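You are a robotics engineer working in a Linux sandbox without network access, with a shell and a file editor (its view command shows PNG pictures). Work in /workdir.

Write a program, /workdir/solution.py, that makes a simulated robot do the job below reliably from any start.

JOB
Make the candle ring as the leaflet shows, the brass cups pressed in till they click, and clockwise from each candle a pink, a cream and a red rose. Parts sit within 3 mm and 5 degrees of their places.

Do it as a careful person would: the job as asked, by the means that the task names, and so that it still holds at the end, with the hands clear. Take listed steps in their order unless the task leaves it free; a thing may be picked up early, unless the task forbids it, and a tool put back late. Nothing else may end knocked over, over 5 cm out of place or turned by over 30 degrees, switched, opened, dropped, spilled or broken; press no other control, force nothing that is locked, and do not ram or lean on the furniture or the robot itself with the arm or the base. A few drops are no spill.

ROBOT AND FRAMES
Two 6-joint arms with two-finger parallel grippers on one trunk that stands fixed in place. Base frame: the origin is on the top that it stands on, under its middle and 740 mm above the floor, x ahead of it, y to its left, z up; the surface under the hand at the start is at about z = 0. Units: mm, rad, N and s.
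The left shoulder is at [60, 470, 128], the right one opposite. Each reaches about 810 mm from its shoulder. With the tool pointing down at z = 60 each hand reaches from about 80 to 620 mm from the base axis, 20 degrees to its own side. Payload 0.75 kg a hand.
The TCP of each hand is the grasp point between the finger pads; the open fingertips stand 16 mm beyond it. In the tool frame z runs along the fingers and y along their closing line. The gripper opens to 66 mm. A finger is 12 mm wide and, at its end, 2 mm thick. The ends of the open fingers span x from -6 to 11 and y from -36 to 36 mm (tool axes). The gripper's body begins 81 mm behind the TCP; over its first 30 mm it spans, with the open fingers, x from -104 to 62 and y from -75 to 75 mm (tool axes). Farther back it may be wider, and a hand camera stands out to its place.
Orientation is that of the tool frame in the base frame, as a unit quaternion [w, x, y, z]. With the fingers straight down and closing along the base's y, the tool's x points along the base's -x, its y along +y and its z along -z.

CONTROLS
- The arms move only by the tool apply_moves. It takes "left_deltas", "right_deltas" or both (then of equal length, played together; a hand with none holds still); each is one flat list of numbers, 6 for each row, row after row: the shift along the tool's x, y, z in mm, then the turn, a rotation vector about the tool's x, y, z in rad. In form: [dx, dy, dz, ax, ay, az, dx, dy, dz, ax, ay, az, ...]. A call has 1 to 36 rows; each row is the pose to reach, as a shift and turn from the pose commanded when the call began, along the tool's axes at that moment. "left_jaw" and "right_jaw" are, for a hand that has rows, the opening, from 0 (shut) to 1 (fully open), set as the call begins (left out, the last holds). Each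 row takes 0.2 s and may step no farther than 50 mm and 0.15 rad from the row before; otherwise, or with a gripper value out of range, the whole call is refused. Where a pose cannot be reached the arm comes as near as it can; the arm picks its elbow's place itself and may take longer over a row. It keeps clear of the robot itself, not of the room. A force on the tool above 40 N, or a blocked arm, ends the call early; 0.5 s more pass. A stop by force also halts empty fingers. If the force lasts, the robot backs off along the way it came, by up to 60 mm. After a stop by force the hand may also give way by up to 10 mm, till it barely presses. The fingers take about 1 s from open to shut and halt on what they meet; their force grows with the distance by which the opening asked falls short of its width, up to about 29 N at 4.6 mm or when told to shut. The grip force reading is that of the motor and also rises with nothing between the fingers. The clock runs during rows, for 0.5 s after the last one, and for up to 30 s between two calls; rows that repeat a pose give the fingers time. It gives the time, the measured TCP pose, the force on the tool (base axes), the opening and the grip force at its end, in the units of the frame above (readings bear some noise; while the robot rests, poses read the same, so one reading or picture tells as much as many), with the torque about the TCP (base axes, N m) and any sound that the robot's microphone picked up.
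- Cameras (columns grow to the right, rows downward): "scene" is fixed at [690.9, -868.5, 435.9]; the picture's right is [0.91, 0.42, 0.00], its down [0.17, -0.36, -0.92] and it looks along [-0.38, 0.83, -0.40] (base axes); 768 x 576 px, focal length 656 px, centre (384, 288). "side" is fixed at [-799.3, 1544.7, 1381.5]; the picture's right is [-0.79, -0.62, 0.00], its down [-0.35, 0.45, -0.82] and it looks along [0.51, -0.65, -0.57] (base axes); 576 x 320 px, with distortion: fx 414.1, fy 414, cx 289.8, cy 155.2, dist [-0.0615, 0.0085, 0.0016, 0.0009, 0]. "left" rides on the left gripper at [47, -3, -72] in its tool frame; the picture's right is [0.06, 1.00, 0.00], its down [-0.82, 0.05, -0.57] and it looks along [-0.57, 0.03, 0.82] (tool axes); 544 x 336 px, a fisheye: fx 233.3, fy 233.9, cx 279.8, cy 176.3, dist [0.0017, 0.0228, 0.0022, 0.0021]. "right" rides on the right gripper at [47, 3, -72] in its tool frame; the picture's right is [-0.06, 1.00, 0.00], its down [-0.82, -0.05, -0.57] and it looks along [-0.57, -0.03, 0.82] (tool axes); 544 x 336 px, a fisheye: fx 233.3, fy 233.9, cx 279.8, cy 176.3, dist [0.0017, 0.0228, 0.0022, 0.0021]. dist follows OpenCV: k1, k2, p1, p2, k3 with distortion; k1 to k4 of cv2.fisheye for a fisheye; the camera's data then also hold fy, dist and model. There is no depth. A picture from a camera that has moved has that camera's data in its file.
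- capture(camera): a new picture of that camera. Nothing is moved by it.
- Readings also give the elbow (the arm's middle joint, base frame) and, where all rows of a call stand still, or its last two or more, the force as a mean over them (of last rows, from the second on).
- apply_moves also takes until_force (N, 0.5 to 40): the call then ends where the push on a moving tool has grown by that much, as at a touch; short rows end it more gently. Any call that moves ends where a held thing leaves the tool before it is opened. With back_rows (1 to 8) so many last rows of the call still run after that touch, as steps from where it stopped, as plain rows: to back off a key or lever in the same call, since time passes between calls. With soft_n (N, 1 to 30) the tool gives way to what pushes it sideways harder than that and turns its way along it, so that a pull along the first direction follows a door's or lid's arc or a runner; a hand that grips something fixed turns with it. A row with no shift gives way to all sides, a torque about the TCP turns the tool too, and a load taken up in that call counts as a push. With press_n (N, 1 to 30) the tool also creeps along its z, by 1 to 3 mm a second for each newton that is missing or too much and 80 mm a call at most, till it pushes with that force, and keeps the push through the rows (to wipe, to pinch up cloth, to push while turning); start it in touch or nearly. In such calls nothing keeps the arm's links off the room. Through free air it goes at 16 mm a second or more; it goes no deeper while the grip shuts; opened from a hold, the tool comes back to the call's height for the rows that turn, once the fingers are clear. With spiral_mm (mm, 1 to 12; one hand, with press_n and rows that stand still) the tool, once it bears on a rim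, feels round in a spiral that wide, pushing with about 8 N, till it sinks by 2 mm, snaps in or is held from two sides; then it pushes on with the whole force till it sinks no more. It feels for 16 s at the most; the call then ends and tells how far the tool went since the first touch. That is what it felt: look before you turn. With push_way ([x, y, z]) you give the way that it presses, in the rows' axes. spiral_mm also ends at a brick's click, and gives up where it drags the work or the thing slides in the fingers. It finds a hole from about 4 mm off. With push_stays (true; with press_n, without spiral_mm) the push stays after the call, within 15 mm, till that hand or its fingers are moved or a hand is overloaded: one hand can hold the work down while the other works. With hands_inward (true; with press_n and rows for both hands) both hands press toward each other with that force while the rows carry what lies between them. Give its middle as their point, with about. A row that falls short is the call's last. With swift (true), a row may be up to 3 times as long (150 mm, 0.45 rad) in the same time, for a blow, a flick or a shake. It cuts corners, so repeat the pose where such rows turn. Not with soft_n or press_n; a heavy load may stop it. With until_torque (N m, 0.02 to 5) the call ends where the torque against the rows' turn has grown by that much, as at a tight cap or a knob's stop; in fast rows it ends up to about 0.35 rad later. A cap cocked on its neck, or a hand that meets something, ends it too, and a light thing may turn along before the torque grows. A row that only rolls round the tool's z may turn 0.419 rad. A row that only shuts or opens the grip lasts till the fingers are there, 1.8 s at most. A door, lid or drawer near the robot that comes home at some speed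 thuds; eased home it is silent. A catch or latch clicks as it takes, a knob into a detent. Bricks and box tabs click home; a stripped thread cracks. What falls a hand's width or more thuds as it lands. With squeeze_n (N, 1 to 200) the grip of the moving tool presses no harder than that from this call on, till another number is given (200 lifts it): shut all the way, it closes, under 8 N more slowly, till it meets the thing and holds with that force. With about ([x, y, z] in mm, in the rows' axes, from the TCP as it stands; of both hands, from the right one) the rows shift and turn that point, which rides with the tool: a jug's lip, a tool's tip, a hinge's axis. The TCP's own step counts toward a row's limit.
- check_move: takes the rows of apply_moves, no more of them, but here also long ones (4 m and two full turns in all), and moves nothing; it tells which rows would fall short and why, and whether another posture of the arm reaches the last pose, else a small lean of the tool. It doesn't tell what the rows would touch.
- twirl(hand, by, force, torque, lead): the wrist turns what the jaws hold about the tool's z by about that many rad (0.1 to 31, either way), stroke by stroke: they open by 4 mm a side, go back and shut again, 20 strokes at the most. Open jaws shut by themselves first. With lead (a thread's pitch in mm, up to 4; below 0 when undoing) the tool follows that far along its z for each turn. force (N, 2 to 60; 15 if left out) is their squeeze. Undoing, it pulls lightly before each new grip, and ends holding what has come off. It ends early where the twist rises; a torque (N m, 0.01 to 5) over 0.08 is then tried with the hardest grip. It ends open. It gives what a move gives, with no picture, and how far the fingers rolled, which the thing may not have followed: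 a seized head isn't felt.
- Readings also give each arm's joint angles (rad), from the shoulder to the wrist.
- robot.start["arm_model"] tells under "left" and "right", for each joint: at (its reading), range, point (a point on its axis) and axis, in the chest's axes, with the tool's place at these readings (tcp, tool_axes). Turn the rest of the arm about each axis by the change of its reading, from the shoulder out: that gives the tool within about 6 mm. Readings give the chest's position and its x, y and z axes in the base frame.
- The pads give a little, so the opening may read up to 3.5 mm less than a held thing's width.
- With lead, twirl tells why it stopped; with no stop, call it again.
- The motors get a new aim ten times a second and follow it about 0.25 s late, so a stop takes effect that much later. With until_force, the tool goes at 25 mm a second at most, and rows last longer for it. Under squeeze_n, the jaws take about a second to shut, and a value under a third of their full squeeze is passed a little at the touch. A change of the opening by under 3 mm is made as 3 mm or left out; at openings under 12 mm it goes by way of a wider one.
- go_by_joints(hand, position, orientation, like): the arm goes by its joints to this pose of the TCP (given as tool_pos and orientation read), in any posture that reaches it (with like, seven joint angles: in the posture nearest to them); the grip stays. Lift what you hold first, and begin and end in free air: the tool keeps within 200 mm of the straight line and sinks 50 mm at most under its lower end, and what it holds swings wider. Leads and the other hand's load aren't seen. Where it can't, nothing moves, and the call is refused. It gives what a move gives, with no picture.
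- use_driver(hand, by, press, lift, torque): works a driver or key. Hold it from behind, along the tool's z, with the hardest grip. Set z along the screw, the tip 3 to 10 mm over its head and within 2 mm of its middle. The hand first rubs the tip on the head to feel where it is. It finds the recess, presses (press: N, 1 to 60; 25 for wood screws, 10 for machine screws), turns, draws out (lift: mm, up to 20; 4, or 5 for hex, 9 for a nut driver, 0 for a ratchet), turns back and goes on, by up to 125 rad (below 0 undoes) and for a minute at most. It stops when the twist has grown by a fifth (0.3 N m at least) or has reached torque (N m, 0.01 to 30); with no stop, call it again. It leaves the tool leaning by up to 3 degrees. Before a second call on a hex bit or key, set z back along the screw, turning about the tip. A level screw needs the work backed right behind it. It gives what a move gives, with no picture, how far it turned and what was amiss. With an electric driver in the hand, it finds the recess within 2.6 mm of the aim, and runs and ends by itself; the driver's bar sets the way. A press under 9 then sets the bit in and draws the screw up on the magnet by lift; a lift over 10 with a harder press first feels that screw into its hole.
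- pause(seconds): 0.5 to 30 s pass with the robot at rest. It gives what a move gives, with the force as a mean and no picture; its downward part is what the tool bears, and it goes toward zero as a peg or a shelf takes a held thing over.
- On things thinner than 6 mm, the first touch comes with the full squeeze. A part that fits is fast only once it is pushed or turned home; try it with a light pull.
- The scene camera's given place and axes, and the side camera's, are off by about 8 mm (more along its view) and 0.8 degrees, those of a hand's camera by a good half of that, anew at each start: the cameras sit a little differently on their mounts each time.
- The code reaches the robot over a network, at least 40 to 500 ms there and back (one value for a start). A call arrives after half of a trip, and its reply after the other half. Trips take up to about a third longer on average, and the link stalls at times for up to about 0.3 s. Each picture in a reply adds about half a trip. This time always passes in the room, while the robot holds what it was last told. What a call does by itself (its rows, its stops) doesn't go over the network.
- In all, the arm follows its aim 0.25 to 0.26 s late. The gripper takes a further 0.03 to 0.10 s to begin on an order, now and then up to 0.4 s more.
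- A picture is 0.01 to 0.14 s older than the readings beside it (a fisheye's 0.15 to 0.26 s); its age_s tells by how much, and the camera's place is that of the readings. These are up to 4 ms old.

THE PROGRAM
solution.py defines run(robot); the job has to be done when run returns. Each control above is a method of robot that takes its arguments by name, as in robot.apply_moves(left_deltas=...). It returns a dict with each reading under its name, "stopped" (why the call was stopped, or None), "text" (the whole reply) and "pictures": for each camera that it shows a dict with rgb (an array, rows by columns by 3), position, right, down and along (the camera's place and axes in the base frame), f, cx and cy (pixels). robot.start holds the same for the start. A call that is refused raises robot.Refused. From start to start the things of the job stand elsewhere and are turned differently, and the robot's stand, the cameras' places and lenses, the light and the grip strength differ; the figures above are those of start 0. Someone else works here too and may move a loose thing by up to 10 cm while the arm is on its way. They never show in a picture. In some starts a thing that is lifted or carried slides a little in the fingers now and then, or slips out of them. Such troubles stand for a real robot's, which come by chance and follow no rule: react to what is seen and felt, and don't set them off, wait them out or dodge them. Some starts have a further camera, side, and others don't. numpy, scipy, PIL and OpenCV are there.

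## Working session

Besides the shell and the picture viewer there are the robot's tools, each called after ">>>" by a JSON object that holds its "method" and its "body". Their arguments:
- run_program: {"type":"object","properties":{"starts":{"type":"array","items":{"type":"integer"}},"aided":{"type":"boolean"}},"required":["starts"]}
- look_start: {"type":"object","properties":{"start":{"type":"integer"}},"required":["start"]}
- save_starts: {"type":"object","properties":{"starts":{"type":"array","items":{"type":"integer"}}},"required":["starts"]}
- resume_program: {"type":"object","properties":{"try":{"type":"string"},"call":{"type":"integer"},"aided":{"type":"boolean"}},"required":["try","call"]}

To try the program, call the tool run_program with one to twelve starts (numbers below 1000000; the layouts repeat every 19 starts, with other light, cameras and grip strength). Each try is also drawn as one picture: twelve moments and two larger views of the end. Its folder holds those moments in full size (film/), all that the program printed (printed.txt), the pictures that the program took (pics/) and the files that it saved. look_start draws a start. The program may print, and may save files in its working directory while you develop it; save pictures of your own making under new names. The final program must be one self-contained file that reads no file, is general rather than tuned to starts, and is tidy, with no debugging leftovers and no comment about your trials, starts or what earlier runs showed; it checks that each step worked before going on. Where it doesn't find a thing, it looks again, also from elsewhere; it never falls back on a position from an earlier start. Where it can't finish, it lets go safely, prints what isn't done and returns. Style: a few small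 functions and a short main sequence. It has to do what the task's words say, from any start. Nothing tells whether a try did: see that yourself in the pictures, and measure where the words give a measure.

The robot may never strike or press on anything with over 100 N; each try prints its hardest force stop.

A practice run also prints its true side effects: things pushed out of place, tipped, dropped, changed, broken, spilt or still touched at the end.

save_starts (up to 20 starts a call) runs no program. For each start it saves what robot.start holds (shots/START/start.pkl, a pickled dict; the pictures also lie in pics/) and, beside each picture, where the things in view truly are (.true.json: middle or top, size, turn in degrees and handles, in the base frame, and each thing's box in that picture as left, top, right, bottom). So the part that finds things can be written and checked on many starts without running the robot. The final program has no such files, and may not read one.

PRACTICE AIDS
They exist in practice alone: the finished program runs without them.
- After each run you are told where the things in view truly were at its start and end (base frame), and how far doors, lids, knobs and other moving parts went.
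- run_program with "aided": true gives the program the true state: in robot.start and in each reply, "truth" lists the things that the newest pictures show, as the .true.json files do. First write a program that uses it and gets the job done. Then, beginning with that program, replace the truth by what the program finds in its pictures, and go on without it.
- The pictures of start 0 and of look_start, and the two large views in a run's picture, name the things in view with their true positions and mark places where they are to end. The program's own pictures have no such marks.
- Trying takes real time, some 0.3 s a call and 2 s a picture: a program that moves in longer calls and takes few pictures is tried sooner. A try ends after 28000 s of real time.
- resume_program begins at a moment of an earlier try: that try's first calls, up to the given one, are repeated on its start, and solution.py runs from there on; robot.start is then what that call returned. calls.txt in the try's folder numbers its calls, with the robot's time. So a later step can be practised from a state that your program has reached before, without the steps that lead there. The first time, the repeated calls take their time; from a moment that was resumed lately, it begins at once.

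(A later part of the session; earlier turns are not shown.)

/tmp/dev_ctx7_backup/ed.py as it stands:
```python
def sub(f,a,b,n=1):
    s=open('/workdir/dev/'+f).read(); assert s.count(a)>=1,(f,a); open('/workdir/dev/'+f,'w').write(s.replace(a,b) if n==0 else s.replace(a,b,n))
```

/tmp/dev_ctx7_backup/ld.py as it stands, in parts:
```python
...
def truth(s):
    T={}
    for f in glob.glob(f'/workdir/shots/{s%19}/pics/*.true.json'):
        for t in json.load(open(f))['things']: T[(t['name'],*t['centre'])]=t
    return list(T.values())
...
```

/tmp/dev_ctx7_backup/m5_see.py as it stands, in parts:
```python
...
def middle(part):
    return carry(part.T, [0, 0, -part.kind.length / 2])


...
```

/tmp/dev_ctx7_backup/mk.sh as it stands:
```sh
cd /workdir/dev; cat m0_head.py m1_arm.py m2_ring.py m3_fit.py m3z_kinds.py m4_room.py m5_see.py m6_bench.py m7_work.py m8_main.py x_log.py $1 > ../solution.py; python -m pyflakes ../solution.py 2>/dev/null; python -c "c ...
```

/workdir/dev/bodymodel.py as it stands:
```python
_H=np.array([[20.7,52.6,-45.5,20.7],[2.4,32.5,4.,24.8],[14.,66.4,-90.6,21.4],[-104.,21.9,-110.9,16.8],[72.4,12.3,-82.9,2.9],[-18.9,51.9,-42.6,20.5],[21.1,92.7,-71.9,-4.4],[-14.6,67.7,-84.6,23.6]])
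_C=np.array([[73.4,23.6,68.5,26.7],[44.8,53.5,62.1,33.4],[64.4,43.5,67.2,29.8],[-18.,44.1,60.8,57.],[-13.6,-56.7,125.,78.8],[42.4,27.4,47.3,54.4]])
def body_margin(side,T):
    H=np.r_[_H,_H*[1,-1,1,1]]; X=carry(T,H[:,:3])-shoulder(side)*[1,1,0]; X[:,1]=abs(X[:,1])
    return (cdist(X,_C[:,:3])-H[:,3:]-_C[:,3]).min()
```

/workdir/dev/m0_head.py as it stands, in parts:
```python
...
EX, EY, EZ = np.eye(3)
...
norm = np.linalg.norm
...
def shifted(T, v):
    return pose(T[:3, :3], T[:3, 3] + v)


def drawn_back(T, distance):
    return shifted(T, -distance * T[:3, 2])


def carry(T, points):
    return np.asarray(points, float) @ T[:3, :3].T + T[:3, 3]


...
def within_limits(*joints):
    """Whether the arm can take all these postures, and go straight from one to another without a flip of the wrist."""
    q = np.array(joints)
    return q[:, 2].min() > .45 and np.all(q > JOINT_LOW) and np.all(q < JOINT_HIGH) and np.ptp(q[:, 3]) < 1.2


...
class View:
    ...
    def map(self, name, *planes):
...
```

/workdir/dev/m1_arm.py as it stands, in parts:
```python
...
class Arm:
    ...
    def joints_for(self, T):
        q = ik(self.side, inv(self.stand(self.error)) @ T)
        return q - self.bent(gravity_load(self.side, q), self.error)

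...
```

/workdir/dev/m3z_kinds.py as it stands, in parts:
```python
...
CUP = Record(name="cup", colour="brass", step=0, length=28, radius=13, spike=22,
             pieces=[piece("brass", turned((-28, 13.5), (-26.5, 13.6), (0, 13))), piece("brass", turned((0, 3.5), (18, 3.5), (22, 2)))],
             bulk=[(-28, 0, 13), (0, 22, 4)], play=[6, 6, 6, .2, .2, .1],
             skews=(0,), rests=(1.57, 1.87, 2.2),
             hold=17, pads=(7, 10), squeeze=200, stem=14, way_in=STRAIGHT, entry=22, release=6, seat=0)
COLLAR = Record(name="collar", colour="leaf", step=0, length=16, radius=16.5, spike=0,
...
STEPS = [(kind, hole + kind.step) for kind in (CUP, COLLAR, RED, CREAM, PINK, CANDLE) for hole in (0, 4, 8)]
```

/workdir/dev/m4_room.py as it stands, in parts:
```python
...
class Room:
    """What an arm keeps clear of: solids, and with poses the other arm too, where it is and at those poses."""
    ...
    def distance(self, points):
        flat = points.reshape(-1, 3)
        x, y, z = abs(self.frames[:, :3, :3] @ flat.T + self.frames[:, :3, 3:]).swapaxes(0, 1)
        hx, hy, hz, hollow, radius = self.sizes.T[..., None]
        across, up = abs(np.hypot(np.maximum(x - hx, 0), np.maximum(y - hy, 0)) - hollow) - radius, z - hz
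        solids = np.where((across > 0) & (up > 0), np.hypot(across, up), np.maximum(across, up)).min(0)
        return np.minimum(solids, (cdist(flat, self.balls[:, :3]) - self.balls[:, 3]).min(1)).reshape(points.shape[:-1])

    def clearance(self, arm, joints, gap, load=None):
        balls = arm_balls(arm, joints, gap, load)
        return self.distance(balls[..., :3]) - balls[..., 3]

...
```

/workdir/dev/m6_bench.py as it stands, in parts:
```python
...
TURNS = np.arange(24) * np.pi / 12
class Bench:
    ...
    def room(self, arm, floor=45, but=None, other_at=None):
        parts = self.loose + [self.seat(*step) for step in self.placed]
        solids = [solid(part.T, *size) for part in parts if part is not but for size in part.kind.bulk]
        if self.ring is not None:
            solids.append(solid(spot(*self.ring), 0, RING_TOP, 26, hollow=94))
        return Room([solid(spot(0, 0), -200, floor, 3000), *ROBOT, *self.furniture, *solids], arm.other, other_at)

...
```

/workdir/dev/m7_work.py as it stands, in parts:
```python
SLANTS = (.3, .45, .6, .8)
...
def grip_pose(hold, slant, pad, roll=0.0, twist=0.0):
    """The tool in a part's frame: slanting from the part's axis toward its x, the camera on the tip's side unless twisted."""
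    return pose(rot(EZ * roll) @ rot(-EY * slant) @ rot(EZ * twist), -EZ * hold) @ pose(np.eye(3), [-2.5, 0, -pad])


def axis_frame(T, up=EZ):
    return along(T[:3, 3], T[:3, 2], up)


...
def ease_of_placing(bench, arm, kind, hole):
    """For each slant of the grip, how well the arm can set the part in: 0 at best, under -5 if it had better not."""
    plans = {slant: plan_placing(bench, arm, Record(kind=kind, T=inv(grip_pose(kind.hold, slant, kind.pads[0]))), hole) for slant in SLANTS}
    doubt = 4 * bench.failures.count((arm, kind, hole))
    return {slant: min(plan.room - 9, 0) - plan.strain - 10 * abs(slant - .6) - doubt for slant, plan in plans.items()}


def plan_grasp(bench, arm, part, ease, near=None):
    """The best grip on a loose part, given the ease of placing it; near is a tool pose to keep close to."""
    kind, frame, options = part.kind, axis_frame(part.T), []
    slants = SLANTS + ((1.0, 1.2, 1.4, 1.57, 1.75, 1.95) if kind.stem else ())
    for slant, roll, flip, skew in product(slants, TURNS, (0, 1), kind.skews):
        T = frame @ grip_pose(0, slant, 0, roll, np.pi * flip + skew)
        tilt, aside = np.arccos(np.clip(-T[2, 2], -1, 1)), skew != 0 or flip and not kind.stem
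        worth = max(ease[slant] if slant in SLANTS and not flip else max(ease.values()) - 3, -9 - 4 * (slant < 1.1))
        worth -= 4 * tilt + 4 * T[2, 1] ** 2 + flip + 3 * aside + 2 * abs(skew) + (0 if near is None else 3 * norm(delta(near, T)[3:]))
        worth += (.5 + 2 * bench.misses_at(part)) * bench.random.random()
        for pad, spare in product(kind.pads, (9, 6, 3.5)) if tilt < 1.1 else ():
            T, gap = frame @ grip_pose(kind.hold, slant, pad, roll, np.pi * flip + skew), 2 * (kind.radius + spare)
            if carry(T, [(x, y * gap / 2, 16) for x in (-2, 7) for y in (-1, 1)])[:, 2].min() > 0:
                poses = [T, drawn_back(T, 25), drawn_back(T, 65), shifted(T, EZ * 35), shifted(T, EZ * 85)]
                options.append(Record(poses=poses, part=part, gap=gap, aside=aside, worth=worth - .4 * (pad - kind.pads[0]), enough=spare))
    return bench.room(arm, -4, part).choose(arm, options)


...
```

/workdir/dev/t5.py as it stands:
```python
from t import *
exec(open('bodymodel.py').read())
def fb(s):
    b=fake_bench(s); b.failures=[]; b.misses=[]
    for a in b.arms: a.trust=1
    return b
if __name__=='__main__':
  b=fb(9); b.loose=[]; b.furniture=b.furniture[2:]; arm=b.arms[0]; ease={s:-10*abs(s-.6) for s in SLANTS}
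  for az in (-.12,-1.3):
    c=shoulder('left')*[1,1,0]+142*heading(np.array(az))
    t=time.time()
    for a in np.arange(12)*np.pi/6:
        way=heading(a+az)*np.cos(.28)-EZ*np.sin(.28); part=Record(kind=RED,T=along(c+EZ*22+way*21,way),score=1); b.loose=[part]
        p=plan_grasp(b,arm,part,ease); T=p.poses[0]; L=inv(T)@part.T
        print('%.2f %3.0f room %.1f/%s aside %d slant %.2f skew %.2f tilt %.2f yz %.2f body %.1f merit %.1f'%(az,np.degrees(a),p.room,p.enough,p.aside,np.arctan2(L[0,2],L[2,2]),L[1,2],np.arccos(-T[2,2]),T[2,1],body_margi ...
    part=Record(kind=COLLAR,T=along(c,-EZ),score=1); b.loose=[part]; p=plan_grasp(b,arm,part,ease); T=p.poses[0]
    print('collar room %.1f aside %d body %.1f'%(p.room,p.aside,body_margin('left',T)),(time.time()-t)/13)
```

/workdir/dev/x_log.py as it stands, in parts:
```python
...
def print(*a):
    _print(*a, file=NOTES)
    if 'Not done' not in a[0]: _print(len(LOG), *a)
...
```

```bash
cd /workdir/dev && cat > t6.py <<'EOF'
from t5 import *
for s in map(int,sys.argv[1:]):
    b=fb(s); t=time.time(); out=''
    for kind,hole in STEPS:
        ease={arm:ease_of_placing(b,arm,kind,hole) for arm in b.arms}
        plans=[plan_grasp(b,a,p,ease[a]) for p in b.loose if p.kind is kind for a in b.arms]
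        plans=[p for p in plans if p.room>-6]
        if not plans: out+=f' [{kind.name} NONE]'; b.placed.append((kind,hole)); continue
        p=max(plans,key=lambda p:p.merit); b.loose.remove(p.part); b.placed.append((kind,hole))
        e=[max(ease[a].values()) for a in b.arms]; mine=max(ease[p.arm].values())
        suited=mine>min(-5,max(ease[p.arm.other].values())-3)
        if p.room<4 or p.aside or not suited or mine<-2: out+=f' [{kind.name} {hole} {p.arm.side[0]} room {p.room:.0f} aside {int(p.aside)} ease {e[0]:.0f},{e[1]:.0f}]'
    print(s,round(time.time()-t),out,flush=True)
EOF
nproc; (python t6.py 0 1 2 3 4 5 6 7 8 9 > o1.txt 2>&1 & python t6.py 10 11 12 13 14 15 16 17 18 > o2.txt 2>&1; wait); cat o1.txt o2.txt
```

```text
2
0 25  [red rose 11 l room 9 aside 1 ease 0,0] [pink rose 1 l room 9 aside 0 ease -6,0]
1 18  [cream rose 2 l room 9 aside 0 ease -16,0] [cream rose 6 l room 9 aside 1 ease 0,0]
2 20  [cup NONE] [pink rose 1 l room 9 aside 0 ease -11,0] [pink rose 9 l room 6 aside 1 ease 0,-7]
3 26  [cream rose 2 l room 9 aside 0 ease -15,0] [cream rose 10 l room 9 aside 1 ease 0,-3]
4 24  [cup 8 r room -4 aside 0 ease 0,0] [cream rose 2 l room 9 aside 0 ease -12,0] [cream rose 10 l room 9 aside 1 ease 0,-11]
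5 20  [red rose 3 l room 9 aside 0 ease -2,0] [red rose 11 l room 9 aside 1 ease 0,0] [pink rose 1 l room 9 aside 0 ease -13,0]
6 17 
7 20  [cup 8 r room 2 aside 0 ease 0,0] [pink rose 1 l room 9 aside 0 ease -6,0]
8 21  [pink rose 1 l room 9 aside 0 ease -14,0] [pink rose 9 l room 9 aside 1 ease 0,0]
9 25  [red rose 11 l room 9 aside 1 ease 0,0] [cream rose 2 l room 9 aside 0 ease -13,0] [cream rose 6 l room 9 aside 1 ease 0,0] [cream rose 10 l room 9 aside 1 ease 0,-11]
10 21  [red rose 7 l room 9 aside 1 ease 0,0] [red rose 11 l room 9 aside 1 ease 0,0] [cream rose 2 l room 9 aside 0 ease -14,0]
11 32  [red rose 3 l room 9 aside 0 ease -2,0] [cream rose 10 l room 9 aside 1 ease 0,-4] [pink rose 5 l room 9 aside 1 ease 0,0] [pink rose 9 l room 4 aside 1 ease 0,0]
12 18 
13 17  [cup 8 r room 3 aside 0 ease 0,0] [pink rose 1 l room 9 aside 0 ease -3,0]
14 19  [cream rose 6 l room 9 aside 1 ease 0,0] [cream rose 10 l room 9 aside 1 ease 0,0] [candle 0 r room 9 aside 0 ease 0,-2]
15 22  [red rose 3 l room 9 aside 0 ease -2,0] [cream rose 2 l room 9 aside 0 ease -15,0] [pink rose 1 l room 9 aside 0 ease -11,0] [pink rose 9 l room 9 aside 1 ease 0,0]
16 19 
17 20  [collar 8 r room 9 aside 1 ease 0,0] [cream rose 2 l room 9 aside 0 ease -13,0]
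18 24  [cup 0 r room 9 aside 0 ease 0,-2] [cup 8 r room -5 aside 0 ease 0,-2] [collar 8 r room 9 aside 0 ease 0,-2] [red rose 11 l room 8 aside 1 ease 0,-inf] [pink rose 9 l room 8 aside 1 ease 0,-inf] [candle 0 r room 9 aside 0 ease 0,-3] [candle 8 r room 9 aside 0 ease 0,-4]
```

```bash
cd /workdir/dev && cat > t7.py <<'EOF'
from t5 import *
for s in (2,4,18,7,13):
    b=fb(s); ease={s:-10*abs(s-.6) for s in SLANTS}
    print(s,[ (t['name'],np.round(t['centre'])) for t in truth(s) if 'cup' in t['name']])
    for p in b.loose:
        if p.kind is CUP:
            near=sorted((norm(middle(q)-middle(p)),q.kind.name) for q in b.loose if q is not p)[:2]
            print('  ',middle(p).round(),p.T[:3,2],'%.2f'%p.score,[('%.1f'%plan_grasp(b,a,p,ease).room) for a in b.arms],near, 'furn',Room(b.furniture).distance(middle(p)[None]))
EOF
python t7.py; python pr.py 021_start2 | head -8 | cut -c1-200;  python pr.py 021_start4 | head -8 | cut -c1-200
```

```text
2 []
   [ 278. -328.   12.] [-0.71  0.7  -0.01] 1.26 ['-inf', '9.0'] [(np.float64(117.63787941671123), 'collar'), (np.float64(145.10195636554977), 'collar')] furn [47.02]
   [ 653. -171.   12.] [-0.7   0.71  0.06] 1.23 ['-inf', '-inf'] [(np.float64(248.14667475218258), 'candle'), (np.float64(267.36283855718807), 'candle')] furn [111.19]
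   [ 499. -426.   11.] [-1.   -0.03  0.07] 1.16 ['-inf', '8.1'] [(np.float64(119.8847281807904), 'candle'), (np.float64(171.06740363250003), 'candle')] furn [73.79]
4 []
   [ 542. -141.   12.] [-1.    0.06  0.03] 1.31 ['-inf', '8.8'] [(np.float64(141.66345842759583), 'candle'), (np.float64(169.41935382533416), 'collar')] furn [102.31]
   [ 317. -220.   14.] [-0.34  0.94 -0.02] 1.26 ['-inf', '-3.5'] [(np.float64(119.7864499588599), 'candle'), (np.float64(131.19657008104775), 'candle')] furn [15.22]
   [ 451. -406.   12.] [-0.91 -0.42  0.01] 1.21 ['-inf', '4.8'] [(np.float64(84.05454302777109), 'candle'), (np.float64(143.03241484218174), 'candle')] furn [35.76]
18 []
   [566. -17.  13.] [0.4  0.92 0.03] 1.25 ['-inf', '-4.5'] [(np.float64(116.87738204023215), 'candle'), (np.float64(173.04220701178707), 'candle')] furn [70.06]
   [ 469. -322.   13.] [-0.73  0.68  0.04] 1.09 ['-inf', '9.0'] [(np.float64(81.98255869604759), 'cup'), (np.float64(101.46060758045041), 'candle')] furn [78.56]
   [ 396. -360.   14.] [ 0.11 -0.63  0.77] 0.75 ['-inf', '7.7'] [(np.float64(81.98255869604759), 'cup'), (np.float64(164.3111484929289), 'candle')] furn [119.93]
7 []
   [ 334. -474.   14.] [0.26 0.97 0.  ] 1.35 ['-inf', '9.0'] [(np.float64(93.67391285522358), 'collar'), (np.float64(162.684203136141), 'candle')] furn [98.64]
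   [ 480. -174.   13.] [ 0.58 -0.81 -0.03] 1.33 ['-inf', '1.8'] [(np.float64(81.2509364176626), 'candle'), (np.float64(128.69365590605952), 'candle')] furn [30.39]
   [ 187. -316.   13.] [-0.7  -0.72 -0.01] 1.30 ['-inf', '8.0'] [(np.float64(130.5636621644818), 'collar'), (np.float64(177.95517889285725), 'collar')] furn [147.18]
13 []
   [ 207. -170.   14.] [ 0.47 -0.88 -0.01] 1.35 ['9.0', '8.8'] [(np.float64(142.8909084229594), 'collar'), (np.float64(173.99459877151952), 'cream rose')] furn [131.28]
   [531. -34.  14.] [ 0.75 -0.66 -0.03] 1.32 ['5.1', '3.4'] [(np.float64(148.0863357730694), 'cream rose'), (np.float64(202.0340441951003), 'candle')] furn [74.59]
   [ 548. -308.   13.] [-0.77  0.63  0.05] 1.32 ['-inf', '9.0'] [(np.float64(128.1052312090678), 'candle'), (np.float64(129.23552369188306), 'candle')] furn [92.31]

126 survey: 18 loose
126 cup 0: pick r(280,-328,13) r8 s0.8 g26 M0.6/1 Hl7 Hr26 M0.6/0 M0.6/1J0.6/0 L2 L4 P8 P13 ♪ P18 P23
191 cup 4: pick r(501,-427,12) r9 s0.8 g26 M0.6/1 T2 Hl7 Hr26 M0.6/1 M0.6/0J0.6/0 L2 L5 P8 P13 ♪ P18 P23
256 cup 8: pick r(655,-173,12) r2 s0.8 g26 M0.6/0 Hl7 Hr26 M0.6/1 M0.5/1J0.5/0 L1 L7 P8 P13 ♪ P18 P23
329 collar 0: C1 pick r(205,-204,9) r9 s0.7 g34 M0.6/1 L1 L-1 O1 O0
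371 collar 4: pick r(203,-72,8) r9 s0.6 g33 M0.5/1 L2 L2 O4? O1?
414 collar 8: pick r(304,-443,8) r9 s0.7 g34 M0.6/5 L1 L-0 O1 O1

126 survey: 18 loose
126 cup 0: pick r(543,-141,13) r9 s0.8 g26 M0.6/1 T0 Hl7 Hr26 M0.6/1 M0.6/1J0.5/1 ~ L2 L6 P8 ♪ P13 P18
193 cup 4: pick r(452,-406,13) r5 s0.8 g0
  !! Trouble: the fingers missed a cup
334 survey: 17 loose
334 cup 4: pick r(392,-432,14) r9 s0.8 g26 M0.6/1 Hl7 Hr26 M0.6/1 M0.5/1J0.6/0 L3 L3 P8 ♪ P13 P18
401 cup 8: pick r(318,-220,13) r-1 s0.7 ~ g26 M0.7/4 T-1 Hl7 Hr26 M0.6/1 M0.4/0J0.4/0 L3 L5 P8 ♪ P13 P18
```

```bash
cd /workdir/dev && cat > t7.py <<'EOF'
from t5 import *
b=fb(2); arm=b.arms[1]
part=[p for p in b.loose if p.kind is CUP and middle(p)[0]>600][0]; kind=CUP; frame=axis_frame(part.T); room=b.room(arm,-4,part)
for slant, roll, flip in product(SLANTS+(1.0, 1.2, 1.4, 1.57, 1.75, 1.95), TURNS, (0, 1)):
  for pad,spare in product(kind.pads,(6,3.5)):
    T, gap = frame @ grip_pose(kind.hold, slant, pad, roll, np.pi * flip), 2 * (kind.radius + spare)
    tilt=np.arccos(-T[2,2])
    if tilt>1.3: continue
    poses = [T, drawn_back(T, 25), drawn_back(T, 65), shifted(T, EZ * 35), shifted(T, EZ * 85)]
    J=[arm.joints_for(p) for p in poses]
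    tip=carry(T, [(x, y * gap / 2, 16) for x in (-2, 7) for y in (-1, 1)])[:, 2].min()
    if min(q[2] for q in J)>.3 and tip>-6: print(slant,'%.2f'%roll,flip,pad,spare,'tilt %.2f tip %.1f'%(tilt,tip),within_limits(*J),J[0],np.array([q[2] for q in J]),'%.1f'%room.clearance(arm,J,gap).min())
EOF
python t7.py | head -60
```

```text
1.2 5.50 0 10 3.5 tilt 0.88 tip -4.9 True [0.26 1.05 0.79 0.88 1.05 0.55] [0.79 0.88 0.98 0.77 0.69] -2.0
1.2 5.50 1 10 3.5 tilt 0.88 tip -4.9 True [ 0.26  1.03  0.83  0.89  1.03 -2.6 ] [0.83 0.91 1.01 0.8  0.73] -2.0
1.4 5.24 0 10 3.5 tilt 1.07 tip -5.8 True [ 0.29  0.88  1.25  1.44  0.65 -0.09] [1.25 1.36 1.5  1.25 1.23] -12.7
1.4 5.24 1 10 3.5 tilt 1.07 tip -5.8 False [0.29 0.87 1.27 1.45 0.65 3.04] [1.27 1.37 1.51 1.27 1.25] -12.5
1.4 5.50 0 10 3.5 tilt 0.82 tip -4.6 True [0.31 0.91 1.03 0.81 0.77 0.57] [1.03 1.12 1.24 1.01 0.95] -1.6
1.4 5.50 1 10 3.5 tilt 0.82 tip -4.6 True [ 0.32  0.9   1.06  0.81  0.76 -2.57] [1.06 1.15 1.26 1.03 0.97] -1.6
1.57 5.24 0 10 3.5 tilt 1.05 tip -5.6 True [ 0.34  0.82  1.37  1.63  0.44 -0.26] [1.37 1.48 1.64 1.37 1.34] -11.0
1.57 5.24 1 10 3.5 tilt 1.05 tip -5.6 False [0.35 0.81 1.38 1.66 0.43 2.87] [1.38 1.49 1.65 1.38 1.35] -11.0
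1.57 5.50 0 10 6 tilt 0.79 tip -5.9 True [0.37 0.84 1.16 0.67 0.55 0.7 ] [1.16 1.26 1.39 1.14 1.08] -2.9
1.57 5.50 0 10 3.5 tilt 0.79 tip -4.2 True [0.37 0.84 1.16 0.67 0.55 0.7 ] [1.16 1.26 1.39 1.14 1.08] -1.2
1.57 5.50 1 10 6 tilt 0.79 tip -5.9 True [ 0.38  0.83  1.18  0.67  0.54 -2.44] [1.18 1.27 1.4  1.16 1.09] -2.9
1.57 5.50 1 10 3.5 tilt 0.79 tip -4.2 True [ 0.38  0.83  1.18  0.67  0.54 -2.44] [1.18 1.27 1.4  1.16 1.09] -1.2
1.57 5.76 0 7 6 tilt 0.53 tip -5.6 True [0.4  0.98 0.78 0.26 0.96 1.11] [0.78 0.87 0.97 0.72 0.57] -2.2
1.57 5.76 0 7 3.5 tilt 0.53 tip -4.3 True [0.4  0.98 0.78 0.26 0.96 1.11] [0.78 0.87 0.97 0.72 0.57] -0.9
1.57 5.76 0 10 6 tilt 0.53 tip -3.0 True [0.39 0.97 0.79 0.26 0.96 1.11] [0.79 0.87 0.98 0.73 0.58] 0.4
1.57 5.76 0 10 3.5 tilt 0.53 tip -1.7 True [0.39 0.97 0.79 0.26 0.96 1.11] [0.79 0.87 0.98 0.73 0.58] 1.6
1.57 5.76 1 7 6 tilt 0.53 tip -5.6 True [ 0.4   0.97  0.8   0.26  0.95 -2.02] [0.8  0.88 0.99 0.74 0.6 ] -2.2
1.57 5.76 1 7 3.5 tilt 0.53 tip -4.3 True [ 0.4   0.97  0.8   0.26  0.95 -2.02] [0.8  0.88 0.99 0.74 0.6 ] -0.9
1.57 5.76 1 10 6 tilt 0.53 tip -3.0 True [ 0.4   0.96  0.81  0.26  0.95 -2.03] [0.81 0.89 0.99 0.75 0.61] 0.4
1.57 5.76 1 10 3.5 tilt 0.53 tip -1.7 True [ 0.4   0.96  0.81  0.26  0.95 -2.03] [0.81 0.89 0.99 0.75 0.61] 1.6
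1.75 5.24 0 10 3.5 tilt 1.05 tip -5.4 False [ 0.42  0.78  1.44  2.15  0.24 -0.73] [1.44 1.56 1.73 1.44 1.41] -10.7
1.75 5.24 1 10 3.5 tilt 1.05 tip -5.4 False [0.43 0.78 1.45 2.19 0.23 2.38] [1.45 1.57 1.73 1.45 1.42] -10.8
1.75 5.50 0 10 6 tilt 0.79 tip -6.0 True [0.43 0.79 1.25 0.3  0.36 1.08] [1.25 1.35 1.49 1.23 1.17] -3.0
1.75 5.50 0 10 3.5 tilt 0.79 tip -4.2 True [0.43 0.79 1.25 0.3  0.36 1.08] [1.25 1.35 1.49 1.23 1.17] -1.2
1.75 5.50 1 10 6 tilt 0.79 tip -6.0 True [ 0.44  0.79  1.25  0.29  0.35 -2.04] [1.25 1.36 1.49 1.23 1.18] -3.0
1.75 5.50 1 10 3.5 tilt 0.79 tip -4.2 True [ 0.44  0.79  1.25  0.29  0.35 -2.04] [1.25 1.36 1.49 1.23 1.18] -1.2
1.75 5.76 0 7 6 tilt 0.53 tip -5.7 True [0.46 0.92 0.9  0.01 0.82 1.32] [0.9  0.99 1.1  0.85 0.74] -2.3
1.75 5.76 0 7 3.5 tilt 0.53 tip -4.4 True [0.46 0.92 0.9  0.01 0.82 1.32] [0.9  0.99 1.1  0.85 0.74] -1.1
1.75 5.76 0 10 6 tilt 0.53 tip -3.1 True [0.46 0.91 0.91 0.01 0.82 1.32] [0.91 1.   1.1  0.86 0.75] 0.3
1.75 5.76 0 10 3.5 tilt 0.53 tip -1.9 True [0.46 0.91 0.91 0.01 0.82 1.32] [0.91 1.   1.1  0.86 0.75] 1.5
1.75 5.76 1 7 6 tilt 0.53 tip -5.7 True [ 0.47  0.91  0.91  0.    0.81 -1.81] [0.91 1.   1.11 0.86 0.75] -2.3
1.75 5.76 1 7 3.5 tilt 0.53 tip -4.4 True [ 0.47  0.91  0.91  0.    0.81 -1.81] [0.91 1.   1.11 0.86 0.75] -1.1
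1.75 5.76 1 10 6 tilt 0.53 tip -3.1 True [ 0.47  0.9   0.92  0.    0.81 -1.81] [0.92 1.01 1.11 0.88 0.76] 0.3
1.75 5.76 1 10 3.5 tilt 0.53 tip -1.9 True [ 0.47  0.9   0.92  0.    0.81 -1.81] [0.92 1.01 1.11 0.88 0.76] 1.5
1.95 5.24 0 10 3.5 tilt 1.06 tip -5.8 False [ 0.5   0.78  1.47 -2.62  0.22 -2.17] [1.47 1.58 1.75 1.46 1.44] -12.2
1.95 5.24 1 10 3.5 tilt 1.06 tip -5.8 False [ 0.51  0.78  1.46 -2.58  0.23  0.93] [1.46 1.58 1.75 1.46 1.44] -12.3
1.95 5.50 0 10 3.5 tilt 0.83 tip -4.7 True [ 0.51  0.79  1.28 -0.57  0.32  1.97] [1.28 1.39 1.53 1.26 1.21] -1.7
1.95 5.50 1 10 3.5 tilt 0.83 tip -4.7 True [ 0.52  0.79  1.28 -0.59  0.32 -1.15] [1.28 1.39 1.53 1.26 1.21] -1.7
1.95 5.76 0 7 3.5 tilt 0.60 tip -4.9 True [ 0.53  0.9   0.96 -0.34  0.76  1.64] [0.96 1.05 1.17 0.92 0.83] -1.6
1.95 5.76 0 10 6 tilt 0.60 tip -3.7 True [ 0.53  0.89  0.98 -0.34  0.75  1.64] [0.98 1.06 1.18 0.94 0.84] -0.3
1.95 5.76 0 10 3.5 tilt 0.60 tip -2.4 True [ 0.53  0.89  0.98 -0.34  0.75  1.64] [0.98 1.06 1.18 0.94 0.84] 0.9
1.95 5.76 1 7 3.5 tilt 0.60 tip -4.9 True [ 0.54  0.9   0.97 -0.35  0.75 -1.49] [0.97 1.06 1.17 0.93 0.83] -1.6
1.95 5.76 1 10 6 tilt 0.60 tip -3.7 True [ 0.54  0.89  0.98 -0.35  0.75 -1.49] [0.98 1.07 1.18 0.94 0.84] -0.3
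1.95 5.76 1 10 3.5 tilt 0.60 tip -2.4 True [ 0.54  0.89  0.98 -0.35  0.75 -1.49] [0.98 1.07 1.18 0.94 0.84] 0.9
```

```bash
cd /workdir/dev && python - <<'EOF'
from ed import sub
sub('m3z_kinds.py','hold=17, pads=(7, 10)','hold=17, pads=(7, 10, 12.5)')
sub('m7_work.py','[:, 2].min() > 0:','[:, 2].min() > -1:')
EOF
sh mk.sh; python t6.py 2 4 18
```

```text
2 22  [cup 8 r room 4 aside 0 ease 0,0] [pink rose 1 l room 9 aside 0 ease -11,0] [pink rose 9 l room 6 aside 1 ease 0,-7]
4 27  [cup 8 r room -1 aside 0 ease 0,0] [cream rose 2 l room 9 aside 0 ease -12,0] [cream rose 10 l room 9 aside 1 ease 0,-11]
18 23  [cup 0 r room 9 aside 0 ease 0,-2] [cup 8 r room -5 aside 0 ease 0,-2] [collar 8 r room 9 aside 0 ease 0,-2] [red rose 11 l room 8 aside 1 ease 0,-inf] [pink rose 9 l room 8 aside 1 ease 0,-inf] [candle 0 r room 9 aside 0 ease 0,-3] [candle 8 r room 9 aside 0 ease 0,-4]
```

>>> {"method": "run_program", "body": {"starts": [22,28,30,35,36,37,19,20,27,31], "aided": true}}

```text
start 22: the program ran to its end; ended at 2623 s after 1213 calls; force stops 0; side effects: none; picture: runs/025_start22/film.png
truly, at the start (base frame, mm): moss ring middle [315.0, -49.0, 18.0], turned -92.0 degrees; leaf collar middle [100.0, -230.0, 8.0], turned -43.0 degrees; candle middle [379.0, -257.0, 61.0], turned -90.0 degrees; leaf collar middle [370.0, -507.0, 8.0], turned 151.0 degrees; candle middle [379.0, -325.0, 61.0], turned -90.0 degrees; leaf collar middle [225.0, -509.0, 8.0], turned -171.0 degrees; candle middle [379.0, -393.0, 61.0], turned -90.0 degrees; rose head middle [118.0, 85.0, 22.0], turned -145.0 degrees; rose head middle [212.0, 290.0, 47.0], turned -19.0 degrees; rose head middle [106.0, -93.0, 22.0], turned -177.0 degrees; rose head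 middle [0.0, 156.0, 22.0], turned 154.0 degrees; rose head middle [111.0, 338.0, 22.0], turned 93.0 degrees; rose head middle [443.0, 144.0, 22.0], turned -5.0 degrees; rose head middle [410.0, 305.0, 26.0], turned 91.0 degrees; rose head middle [288.0, 395.0, 22.0], turned 151.0 degrees; rose head middle [210.0, 215.0, 47.0], turned 118.0 degrees
truly, at the end (base frame, mm): moss ring middle [316.0, -47.0, 18.0], turned -92.0 degrees; leaf collar middle [412.0, -51.0, 44.0], turned -26.0 degrees; candle middle [411.0, -51.0, 96.0], turned 154.0 degrees; leaf collar middle [267.0, -128.0, 44.0], turned 101.0 degrees; candle middle [271.0, 36.0, 96.0], turned 98.0 degrees; leaf collar middle [272.0, 37.0, 44.0], turned 133.0 degrees; candle middle [267.0, -128.0, 96.0], turned -119.0 degrees; rose head middle [314.0, -141.0, 52.0], turned 11.0 degrees; rose head middle [223.0, -43.0, 52.0], turned 67.0 degrees; rose head middle [397.0, -96.0, 52.0], turned 135.0 degrees; rose head middle [237.0, 1.0, 52.0], turned 43.0 degrees; rose head middle [368.0, 34.0, 52.0], turned 1.0 degrees; rose head middle [320.0, 49.0, 52.0], turned 86.0 degrees; rose head middle [399.0, -4.0, 52.0], turned 52.0 degrees; rose head middle [359.0, -131.0, 52.0], turned 121.0 degrees; rose head middle [231.0, -93.0, 52.0], turned 135.0 degrees
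placed 18

start 28: the program ran to its end; ended at 2608 s after 1425 calls; force stops 0; side effects: none; picture: runs/025_start28/film.png
truly, at the start (base frame, mm): moss ring middle [355.0, -5.0, 18.0], turned -90.0 degrees; leaf collar middle [234.0, -199.0, 8.0], turned -80.0 degrees; candle middle [429.0, -207.0, 61.0], turned -90.0 degrees; leaf collar middle [115.0, -37.0, 8.0], turned 28.0 degrees; candle middle [429.0, -275.0, 61.0], turned -90.0 degrees; leaf collar middle [224.0, -379.0, 8.0], turned -44.0 degrees; candle middle [429.0, -343.0, 61.0], turned -90.0 degrees; rose head middle [337.0, 265.0, 47.0], turned -90.0 degrees; rose head middle [202.0, 453.0, 22.0], turned 0.0 degrees; rose head middle [119.0, 160.0, 22.0], turned 50.0 degrees; rose head middle [287.0, 476.0, 22.0], turned -17.0 degrees; rose head middle [488.0, 383.0, 22.0], turned -2.0 degrees; rose head middle [354.0, 436.0, 21.0], turned -118.0 degrees; rose head middle [476.0, 269.0, 24.0], turned 96.0 degrees; rose head middle [386.0, 155.0, 27.0], turned 39.0 degrees; rose head middle [137.0, 274.0, 22.0], turned 89.0 degrees
truly, at the end (base frame, mm): moss ring middle [356.0, -4.0, 18.0], turned -90.0 degrees; leaf collar middle [451.0, -4.0, 44.0], turned 103.0 degrees; candle middle [452.0, -3.0, 97.0], turned -28.0 degrees; leaf collar middle [308.0, 78.0, 44.0], turned -73.0 degrees; candle middle [310.0, -87.0, 96.0], turned 45.0 degrees; leaf collar middle [309.0, -87.0, 44.0], turned 77.0 degrees; candle middle [309.0, 78.0, 96.0], turned -138.0 degrees; rose head middle [358.0, -97.0, 52.0], turned 41.0 degrees; rose head middle [405.0, 79.0, 52.0], turned 45.0 degrees; rose head middle [438.0, -49.0, 52.0], turned 125.0 degrees; rose head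 middle [439.0, 42.0, 52.0], turned 58.0 degrees; rose head middle [402.0, -86.0, 52.0], turned 120.0 degrees; rose head middle [273.0, -54.0, 52.0], turned -90.0 degrees; rose head middle [276.0, 44.0, 52.0], turned 39.0 degrees; rose head middle [263.0, -6.0, 52.0], turned -32.0 degrees; rose head middle [355.0, 89.0, 52.0], turned 49.0 degrees
623 Trouble: a red rose is not where it was
placed 18

start 30: the program ran to its end; ended at 2666 s after 1247 calls; force stops 0; side effects: none; picture: runs/025_start30/film.png
truly, at the start (base frame, mm): moss ring middle [355.0, -55.0, 18.0], turned -90.0 degrees; leaf collar middle [167.0, -171.0, 8.0], turned 101.0 degrees; candle middle [390.0, -275.0, 61.0], turned -107.0 degrees; leaf collar middle [415.0, -540.0, 8.0], turned -98.0 degrees; candle middle [370.0, -340.0, 61.0], turned -107.0 degrees; leaf collar middle [142.0, -332.0, 8.0], turned 155.0 degrees; candle middle [350.0, -405.0, 61.0], turned -107.0 degrees; rose head middle [495.0, 343.0, 22.0], turned 19.0 degrees; rose head middle [224.0, 290.0, 27.0], turned -74.0 degrees; rose head middle [459.0, 55.0, 15.0], turned 53.0 degrees; rose head middle [286.0, 407.0, 22.0], turned -127.0 degrees; rose head middle [461.0, 242.0, 22.0], turned 179.0 degrees; rose head middle [228.0, 110.0, 15.0], turned 31.0 degrees; rose head middle [394.0, 392.0, 22.0], turned -18.0 degrees; rose head middle [334.0, 142.0, 47.0], turned 47.0 degrees; rose head middle [120.0, 69.0, 22.0], turned 152.0 degrees
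truly, at the end (base frame, mm): moss ring middle [356.0, -55.0, 18.0], turned -90.0 degrees; leaf collar middle [451.0, -54.0, 44.0], turned 150.0 degrees; candle middle [451.0, -53.0, 96.0], turned 65.0 degrees; leaf collar middle [310.0, -137.0, 44.0], turned 165.0 degrees; candle middle [309.0, -138.0, 96.0], turned 20.0 degrees; leaf collar middle [307.0, 27.0, 44.0], turned -58.0 degrees; candle middle [308.0, 28.0, 96.0], turned -17.0 degrees; rose head middle [437.0, -6.0, 52.0], turned 69.0 degrees; rose head middle [263.0, -54.0, 52.0], turned -13.0 degrees; rose head middle [354.0, 38.0, 52.0], turned -152.0 degrees; rose head middle [358.0, -150.0, 52.0], turned 15.0 degrees; rose head middle [402.0, 30.0, 52.0], turned 1.0 degrees; rose head middle [275.0, -101.0, 52.0], turned -170.0 degrees; rose head middle [272.0, -9.0, 52.0], turned 44.0 degrees; rose head middle [404.0, -135.0, 52.0], turned -28.0 degrees; rose head middle [438.0, -100.0, 52.0], turned 140.0 degrees
placed 18

start 35: the program ran to its end; ended at 2556 s after 1211 calls; force stops 0; side effects: none; picture: runs/025_start35/film.png
truly, at the start (base frame, mm): moss ring middle [305.0, -55.0, 18.0], turned -90.0 degrees; leaf collar middle [86.0, -105.0, 8.0], turned -3.0 degrees; candle middle [379.0, -257.0, 61.0], turned -90.0 degrees; leaf collar middle [219.0, -314.0, 8.0], turned -77.0 degrees; candle middle [379.0, -325.0, 61.0], turned -90.0 degrees; leaf collar middle [82.0, -325.0, 8.0], turned 159.0 degrees; candle middle [379.0, -393.0, 61.0], turned -90.0 degrees; rose head middle [26.0, 135.0, 22.0], turned 159.0 degrees; rose head middle [121.0, 11.0, 22.0], turned -103.0 degrees; rose head middle [445.0, 150.0, 22.0], turned -177.0 degrees;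 rose head middle [387.0, 154.0, 33.0], turned -61.0 degrees; rose head middle [96.0, 301.0, 22.0], turned -173.0 degrees; rose head middle [285.0, 383.0, 22.0], turned -56.0 degrees; rose head middle [434.0, 282.0, 21.0], turned -21.0 degrees; rose head middle [284.0, 142.0, 47.0], turned 47.0 degrees; rose head middle [210.0, 215.0, 47.0], turned 118.0 degrees
truly, at the end (base frame, mm): moss ring middle [306.0, -54.0, 18.0], turned -90.0 degrees; leaf collar middle [260.0, -136.0, 44.0], turned -79.0 degrees; candle middle [401.0, -53.0, 96.0], turned 113.0 degrees; leaf collar middle [401.0, -54.0, 44.0], turned -28.0 degrees; candle middle [260.0, -137.0, 96.0], turned 74.0 degrees; leaf collar middle [259.0, 28.0, 44.0], turned -118.0 degrees; candle middle [259.0, 27.0, 96.0], turned -104.0 degrees; rose head middle [226.0, -7.0, 52.0], turned 29.0 degrees; rose head middle [355.0, 29.0, 52.0], turned -1.0 degrees; rose head middle [308.0, 42.0, 52.0], turned 48.0 degrees; rose head middle [305.0, -150.0, 52.0], turned -2.0 degrees; rose head middle [212.0, -52.0, 52.0], turned -11.0 degrees; rose head middle [224.0, -103.0, 52.0], turned 13.0 degrees; rose head middle [390.0, -6.0, 52.0], turned 9.0 degrees; rose head middle [355.0, -138.0, 52.0], turned -19.0 degrees; rose head middle [387.0, -101.0, 52.0], turned 51.0 degrees
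placed 18

start 36: the program ran to its end; ended at 2866 s after 1337 calls; force stops 0; side effects: none; picture: runs/025_start36/film.png
truly, at the start (base frame, mm): moss ring middle [305.0, -55.0, 18.0], turned -90.0 degrees; leaf collar middle [201.0, -489.0, 8.0], turned -87.0 degrees; candle middle [373.0, -243.0, 61.0], turned -89.0 degrees; leaf collar middle [1.0, -216.0, 8.0], turned -152.0 degrees; candle middle [374.0, -311.0, 61.0], turned -89.0 degrees; leaf collar middle [223.0, -369.0, 8.0], turned -167.0 degrees; candle middle [375.0, -379.0, 61.0], turned -89.0 degrees; rose head middle [287.0, 215.0, 47.0], turned -90.0 degrees; rose head middle [440.0, 144.0, 22.0], turned 50.0 degrees; rose head middle [99.0, 103.0, 22.0], turned 176.0 degrees; rose head middle [78.0, -80.0, 22.0], turned 5.0 degrees; rose head middle [431.0, 354.0, 22.0], turned -24.0 degrees; rose head middle [255.0, 401.0, 22.0], turned -173.0 degrees; rose head middle [328.0, 355.0, 22.0], turned -110.0 degrees; rose head middle [145.0, 266.0, 25.0], turned -96.0 degrees; rose head middle [185.0, 340.0, 26.0], turned -177.0 degrees
truly, at the end (base frame, mm): moss ring middle [305.0, -55.0, 18.0], turned -90.0 degrees; leaf collar middle [257.0, 28.0, 44.0], turned 33.0 degrees; candle middle [257.0, -136.0, 96.0], turned 151.0 degrees; leaf collar middle [400.0, -55.0, 44.0], turned 157.0 degrees; candle middle [257.0, 27.0, 96.0], turned 93.0 degrees; leaf collar middle [258.0, -137.0, 44.0], turned -52.0 degrees; candle middle [400.0, -54.0, 96.0], turned -106.0 degrees; rose head middle [304.0, -148.0, 52.0], turned 169.0 degrees; rose head middle [351.0, 28.0, 52.0], turned 42.0 degrees; rose head middle [388.0, -100.0, 52.0], turned 137.0 degrees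; rose head middle [221.0, -6.0, 52.0], turned 177.0 degrees; rose head middle [212.0, -54.0, 52.0], turned -13.0 degrees; rose head middle [221.0, -102.0, 52.0], turned 19.0 degrees; rose head middle [387.0, -5.0, 52.0], turned 1.0 degrees; rose head middle [354.0, -138.0, 52.0], turned 120.0 degrees; rose head middle [304.0, 42.0, 52.0], turned 44.0 degrees
370 Trouble: the fingers missed a collar
placed 18

start 37: the program ran to its end; ended at 2393 s after 1244 calls; force stops 0; side effects: none; picture: runs/025_start37/film.png
truly, at the start (base frame, mm): moss ring middle [355.0, 95.0, 18.0], turned -90.0 degrees; leaf collar middle [265.0, -80.0, 8.0], turned -90.0 degrees; candle middle [500.0, -104.0, 61.0], turned -93.0 degrees; leaf collar middle [247.0, -203.0, 8.0], turned -59.0 degrees; candle middle [497.0, -172.0, 61.0], turned -93.0 degrees; leaf collar middle [172.0, -319.0, 8.0], turned -93.0 degrees; candle middle [493.0, -240.0, 61.0], turned -93.0 degrees; rose head middle [460.0, 446.0, 25.0], turned 64.0 degrees; rose head middle [272.0, 561.0, 22.0], turned -170.0 degrees; rose head middle [69.0, 325.0, 22.0], turned -93.0 degrees; rose head middle [360.0, 255.0, 27.0], turned 38.0 degrees; rose head middle [384.0, 544.0, 22.0], turned 5.0 degrees; rose head middle [307.0, 458.0, 47.0], turned -47.0 degrees; rose head middle [495.0, 207.0, 21.0], turned -22.0 degrees; rose head middle [93.0, 240.0, 22.0], turned 107.0 degrees; rose head middle [168.0, -24.0, 22.0], turned 59.0 degrees
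truly, at the end (base frame, mm): moss ring middle [354.0, 93.0, 18.0], turned -90.0 degrees; leaf collar middle [449.0, 92.0, 44.0], turned -65.0 degrees; candle middle [306.0, 175.0, 96.0], turned -72.0 degrees; leaf collar middle [306.0, 11.0, 44.0], turned 5.0 degrees; candle middle [306.0, 11.0, 96.0], turned -128.0 degrees; leaf collar middle [307.0, 176.0, 44.0], turned 171.0 degrees; candle middle [448.0, 92.0, 96.0], turned -123.0 degrees; rose head middle [273.0, 139.0, 52.0], turned 34.0 degrees; rose head middle [261.0, 92.0, 52.0], turned -7.0 degrees; rose head middle [352.0, 187.0, 52.0], turned 87.0 degrees; rose head middle [436.0, 142.0, 52.0], turned 104.0 degrees; rose head middle [401.0, 174.0, 52.0], turned 57.0 degrees; rose head middle [269.0, 45.0, 52.0], turned 59.0 degrees; rose head middle [352.0, -4.0, 52.0], turned 28.0 degrees; rose head middle [400.0, 12.0, 52.0], turned 104.0 degrees; rose head middle [434.0, 46.0, 52.0], turned 123.0 degrees
placed 18

start 19: the program ran to its end; ended at 2191 s after 1218 calls; force stops 0; side effects: none; picture: runs/025_start19/film.png
truly, at the start (base frame, mm): moss ring middle [355.0, -5.0, 18.0], turned -90.0 degrees; leaf collar middle [138.0, -146.0, 8.0], turned -147.0 degrees; candle middle [405.0, -202.0, 61.0], turned -93.0 degrees; leaf collar middle [180.0, -266.0, 8.0], turned 177.0 degrees; candle middle [401.0, -270.0, 61.0], turned -93.0 degrees; leaf collar middle [368.0, -453.0, 8.0], turned 136.0 degrees; candle middle [397.0, -338.0, 61.0], turned -93.0 degrees; rose head middle [151.0, 22.0, 22.0], turned -173.0 degrees; rose head middle [382.0, 452.0, 21.0], turned 74.0 degrees; rose head middle [430.0, 193.0, 47.0], turned -39.0 degrees; rose head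 middle [103.0, 130.0, 22.0], turned -104.0 degrees; rose head middle [352.0, 474.0, 21.0], turned -66.0 degrees; rose head middle [337.0, 338.0, 47.0], turned -95.0 degrees; rose head middle [449.0, 353.0, 22.0], turned 35.0 degrees; rose head middle [334.0, 192.0, 47.0], turned 47.0 degrees; rose head middle [131.0, 273.0, 22.0], turned 78.0 degrees
truly, at the end (base frame, mm): moss ring middle [357.0, -3.0, 18.0], turned -90.0 degrees; leaf collar middle [310.0, -85.0, 44.0], turned -163.0 degrees; candle middle [309.0, 81.0, 96.0], turned -70.0 degrees; leaf collar middle [452.0, -3.0, 44.0], turned -148.0 degrees; candle middle [310.0, -85.0, 96.0], turned -20.0 degrees; leaf collar middle [310.0, 80.0, 44.0], turned -123.0 degrees; candle middle [452.0, -2.0, 96.0], turned -175.0 degrees; rose head middle [358.0, -96.0, 52.0], turned 168.0 degrees; rose head middle [404.0, 80.0, 52.0], turned 46.0 degrees; rose head middle [355.0, 91.0, 52.0], turned 29.0 degrees; rose head middle [273.0, 44.0, 52.0], turned 44.0 degrees; rose head middle [261.0, -1.0, 52.0], turned 157.0 degrees; rose head middle [437.0, -50.0, 52.0], turned -86.0 degrees; rose head middle [440.0, 44.0, 52.0], turned -16.0 degrees; rose head middle [406.0, -83.0, 52.0], turned 11.0 degrees; rose head middle [273.0, -50.0, 52.0], turned 14.0 degrees
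placed 18

start 20: the program ran to its end; ended at 2163 s after 1192 calls; force stops 0; side effects: none; picture: runs/025_start20/film.png
truly, at the start (base frame, mm): moss ring middle [379.0, -2.0, 18.0], turned -91.0 degrees; leaf collar middle [261.0, -195.0, 8.0], turned -94.0 degrees; candle middle [417.0, -207.0, 61.0], turned -87.0 degrees; leaf collar middle [159.0, -277.0, 8.0], turned -11.0 degrees; candle middle [421.0, -275.0, 61.0], turned -87.0 degrees; leaf collar middle [447.0, -441.0, 8.0], turned -153.0 degrees; candle middle [424.0, -343.0, 61.0], turned -87.0 degrees; rose head middle [139.0, -79.0, 22.0], turned 59.0 degrees; rose head middle [224.0, 288.0, 27.0], turned -61.0 degrees; rose head middle [333.0, 191.0, 47.0], turned 151.0 degrees; rose head middle [195.0, 62.0, 22.0], turned 69.0 degrees; rose head middle [231.0, 455.0, 22.0], turned -128.0 degrees; rose head middle [96.0, 318.0, 22.0], turned -67.0 degrees; rose head middle [410.0, 340.0, 47.0], turned -24.0 degrees; rose head middle [417.0, 447.0, 22.0], turned -124.0 degrees; rose head middle [480.0, 304.0, 22.0], turned 2.0 degrees
truly, at the end (base frame, mm): moss ring middle [381.0, 0.0, 18.0], turned -91.0 degrees; leaf collar middle [335.0, 83.0, 44.0], turned 9.0 degrees; candle middle [332.0, -82.0, 96.0], turned -39.0 degrees; leaf collar middle [476.0, -1.0, 44.0], turned 57.0 degrees; candle middle [476.0, -2.0, 96.0], turned -41.0 degrees; leaf collar middle [333.0, -81.0, 44.0], turned 96.0 degrees; candle middle [335.0, 83.0, 96.0], turned -115.0 degrees; rose head middle [463.0, 48.0, 52.0], turned 141.0 degrees; rose head middle [286.0, 3.0, 52.0], turned -31.0 degrees; rose head middle [464.0, -50.0, 52.0], turned 146.0 degrees; rose head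 middle [298.0, 50.0, 52.0], turned -179.0 degrees; rose head middle [428.0, 81.0, 52.0], turned 33.0 degrees; rose head middle [384.0, 97.0, 52.0], turned 75.0 degrees; rose head middle [378.0, -93.0, 52.0], turned 87.0 degrees; rose head middle [426.0, -81.0, 52.0], turned 92.0 degrees; rose head middle [299.0, -47.0, 52.0], turned 14.0 degrees
placed 18

start 27: the program ran to its end; ended at 2374 s after 1266 calls; force stops 0; side effects: none; picture: runs/025_start27/film.png
truly, at the start (base frame, mm): moss ring middle [377.0, -36.0, 18.0], turned -86.0 degrees; leaf collar middle [246.0, -442.0, 8.0], turned -4.0 degrees; candle middle [429.0, -207.0, 61.0], turned -90.0 degrees; leaf collar middle [282.0, -253.0, 8.0], turned 166.0 degrees; candle middle [429.0, -275.0, 61.0], turned -90.0 degrees; leaf collar middle [159.0, -322.0, 8.0], turned -135.0 degrees; candle middle [429.0, -343.0, 61.0], turned -90.0 degrees; rose head middle [340.0, 424.0, 22.0], turned 98.0 degrees; rose head middle [162.0, 92.0, 15.0], turned -72.0 degrees; rose head middle [274.0, 101.0, 15.0], turned 107.0 degrees; rose head middle [177.0, -2.0, 22.0], turned -60.0 degrees; rose head middle [92.0, 226.0, 21.0], turned 93.0 degrees; rose head middle [490.0, 449.0, 22.0], turned -30.0 degrees; rose head middle [151.0, 261.0, 21.0], turned 92.0 degrees; rose head middle [485.0, 192.0, 22.0], turned 127.0 degrees; rose head middle [114.0, 327.0, 21.0], turned 69.0 degrees
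truly, at the end (base frame, mm): moss ring middle [377.0, -36.0, 18.0], turned -86.0 degrees; leaf collar middle [324.0, 42.0, 44.0], turned -61.0 degrees; candle middle [472.0, -29.0, 96.0], turned -2.0 degrees; leaf collar middle [336.0, -121.0, 44.0], turned -108.0 degrees; candle middle [324.0, 43.0, 96.0], turned -39.0 degrees; leaf collar middle [472.0, -30.0, 44.0], turned -38.0 degrees; candle middle [336.0, -121.0, 97.0], turned 124.0 degrees; rose head middle [293.0, 4.0, 52.0], turned 42.0 degrees; rose head middle [431.0, -114.0, 52.0], turned 93.0 degrees; rose head middle [371.0, 61.0, 52.0], turned -178.0 degrees; rose head middle [384.0, -129.0, 52.0], turned 167.0 degrees; rose head middle [281.0, -42.0, 52.0], turned 28.0 degrees; rose head middle [463.0, -76.0, 52.0], turned 152.0 degrees; rose head middle [457.0, 16.0, 52.0], turned 45.0 degrees; rose head middle [421.0, 50.0, 52.0], turned 20.0 degrees; rose head middle [299.0, -89.0, 52.0], turned 30.0 degrees
placed 18

start 31: the program ran to its end; ended at 2831 s after 1328 calls; force stops 0; side effects: none; picture: runs/025_start31/film.png
truly, at the start (base frame, mm): moss ring middle [346.0, -28.0, 18.0], turned -87.0 degrees; leaf collar middle [133.0, -207.0, 8.0], turned -147.0 degrees; candle middle [419.0, -204.0, 61.0], turned -92.0 degrees; leaf collar middle [535.0, -309.0, 8.0], turned -101.0 degrees; candle middle [416.0, -272.0, 61.0], turned -92.0 degrees; leaf collar middle [206.0, -418.0, 8.0], turned -14.0 degrees; candle middle [413.0, -340.0, 61.0], turned -92.0 degrees; rose head middle [216.0, 159.0, 25.0], turned -55.0 degrees; rose head middle [66.0, 231.0, 22.0], turned 148.0 degrees; rose head middle [535.0, -52.0, 22.0], turned 81.0 degrees;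 rose head middle [283.0, 174.0, 47.0], turned -173.0 degrees; rose head middle [412.0, 263.0, 47.0], turned -164.0 degrees; rose head middle [495.0, 252.0, 22.0], turned 166.0 degrees; rose head middle [354.0, 442.0, 22.0], turned -176.0 degrees; rose head middle [128.0, 51.0, 22.0], turned -166.0 degrees; rose head middle [170.0, 278.0, 22.0], turned -35.0 degrees
truly, at the end (base frame, mm): moss ring middle [346.0, -29.0, 18.0], turned -87.0 degrees; leaf collar middle [440.0, -23.0, 44.0], turned -136.0 degrees; candle middle [302.0, -113.0, 96.0], turned -33.0 degrees; leaf collar middle [303.0, -114.0, 44.0], turned -112.0 degrees; candle middle [294.0, 51.0, 96.0], turned 29.0 degrees; leaf collar middle [294.0, 51.0, 44.0], turned -87.0 degrees; candle middle [441.0, -23.0, 97.0], turned -157.0 degrees; rose head middle [349.0, -124.0, 52.0], turned 7.0 degrees; rose head middle [387.0, 55.0, 52.0], turned 44.0 degrees; rose head middle [431.0, -71.0, 52.0], turned 118.0 degrees; rose head middle [427.0, 24.0, 52.0], turned -28.0 degrees; rose head middle [252.0, -33.0, 52.0], turned -146.0 degrees; rose head middle [340.0, 64.0, 52.0], turned 49.0 degrees; rose head middle [260.0, 13.0, 52.0], turned -8.0 degrees; rose head middle [398.0, -109.0, 52.0], turned 106.0 degrees; rose head middle [264.0, -82.0, 52.0], turned 12.0 degrees
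140 Trouble: the right arm stopped: stopped in row 5 (right hand): the held thing left the tool; the commanded pose is now the measured one
placed 18
```

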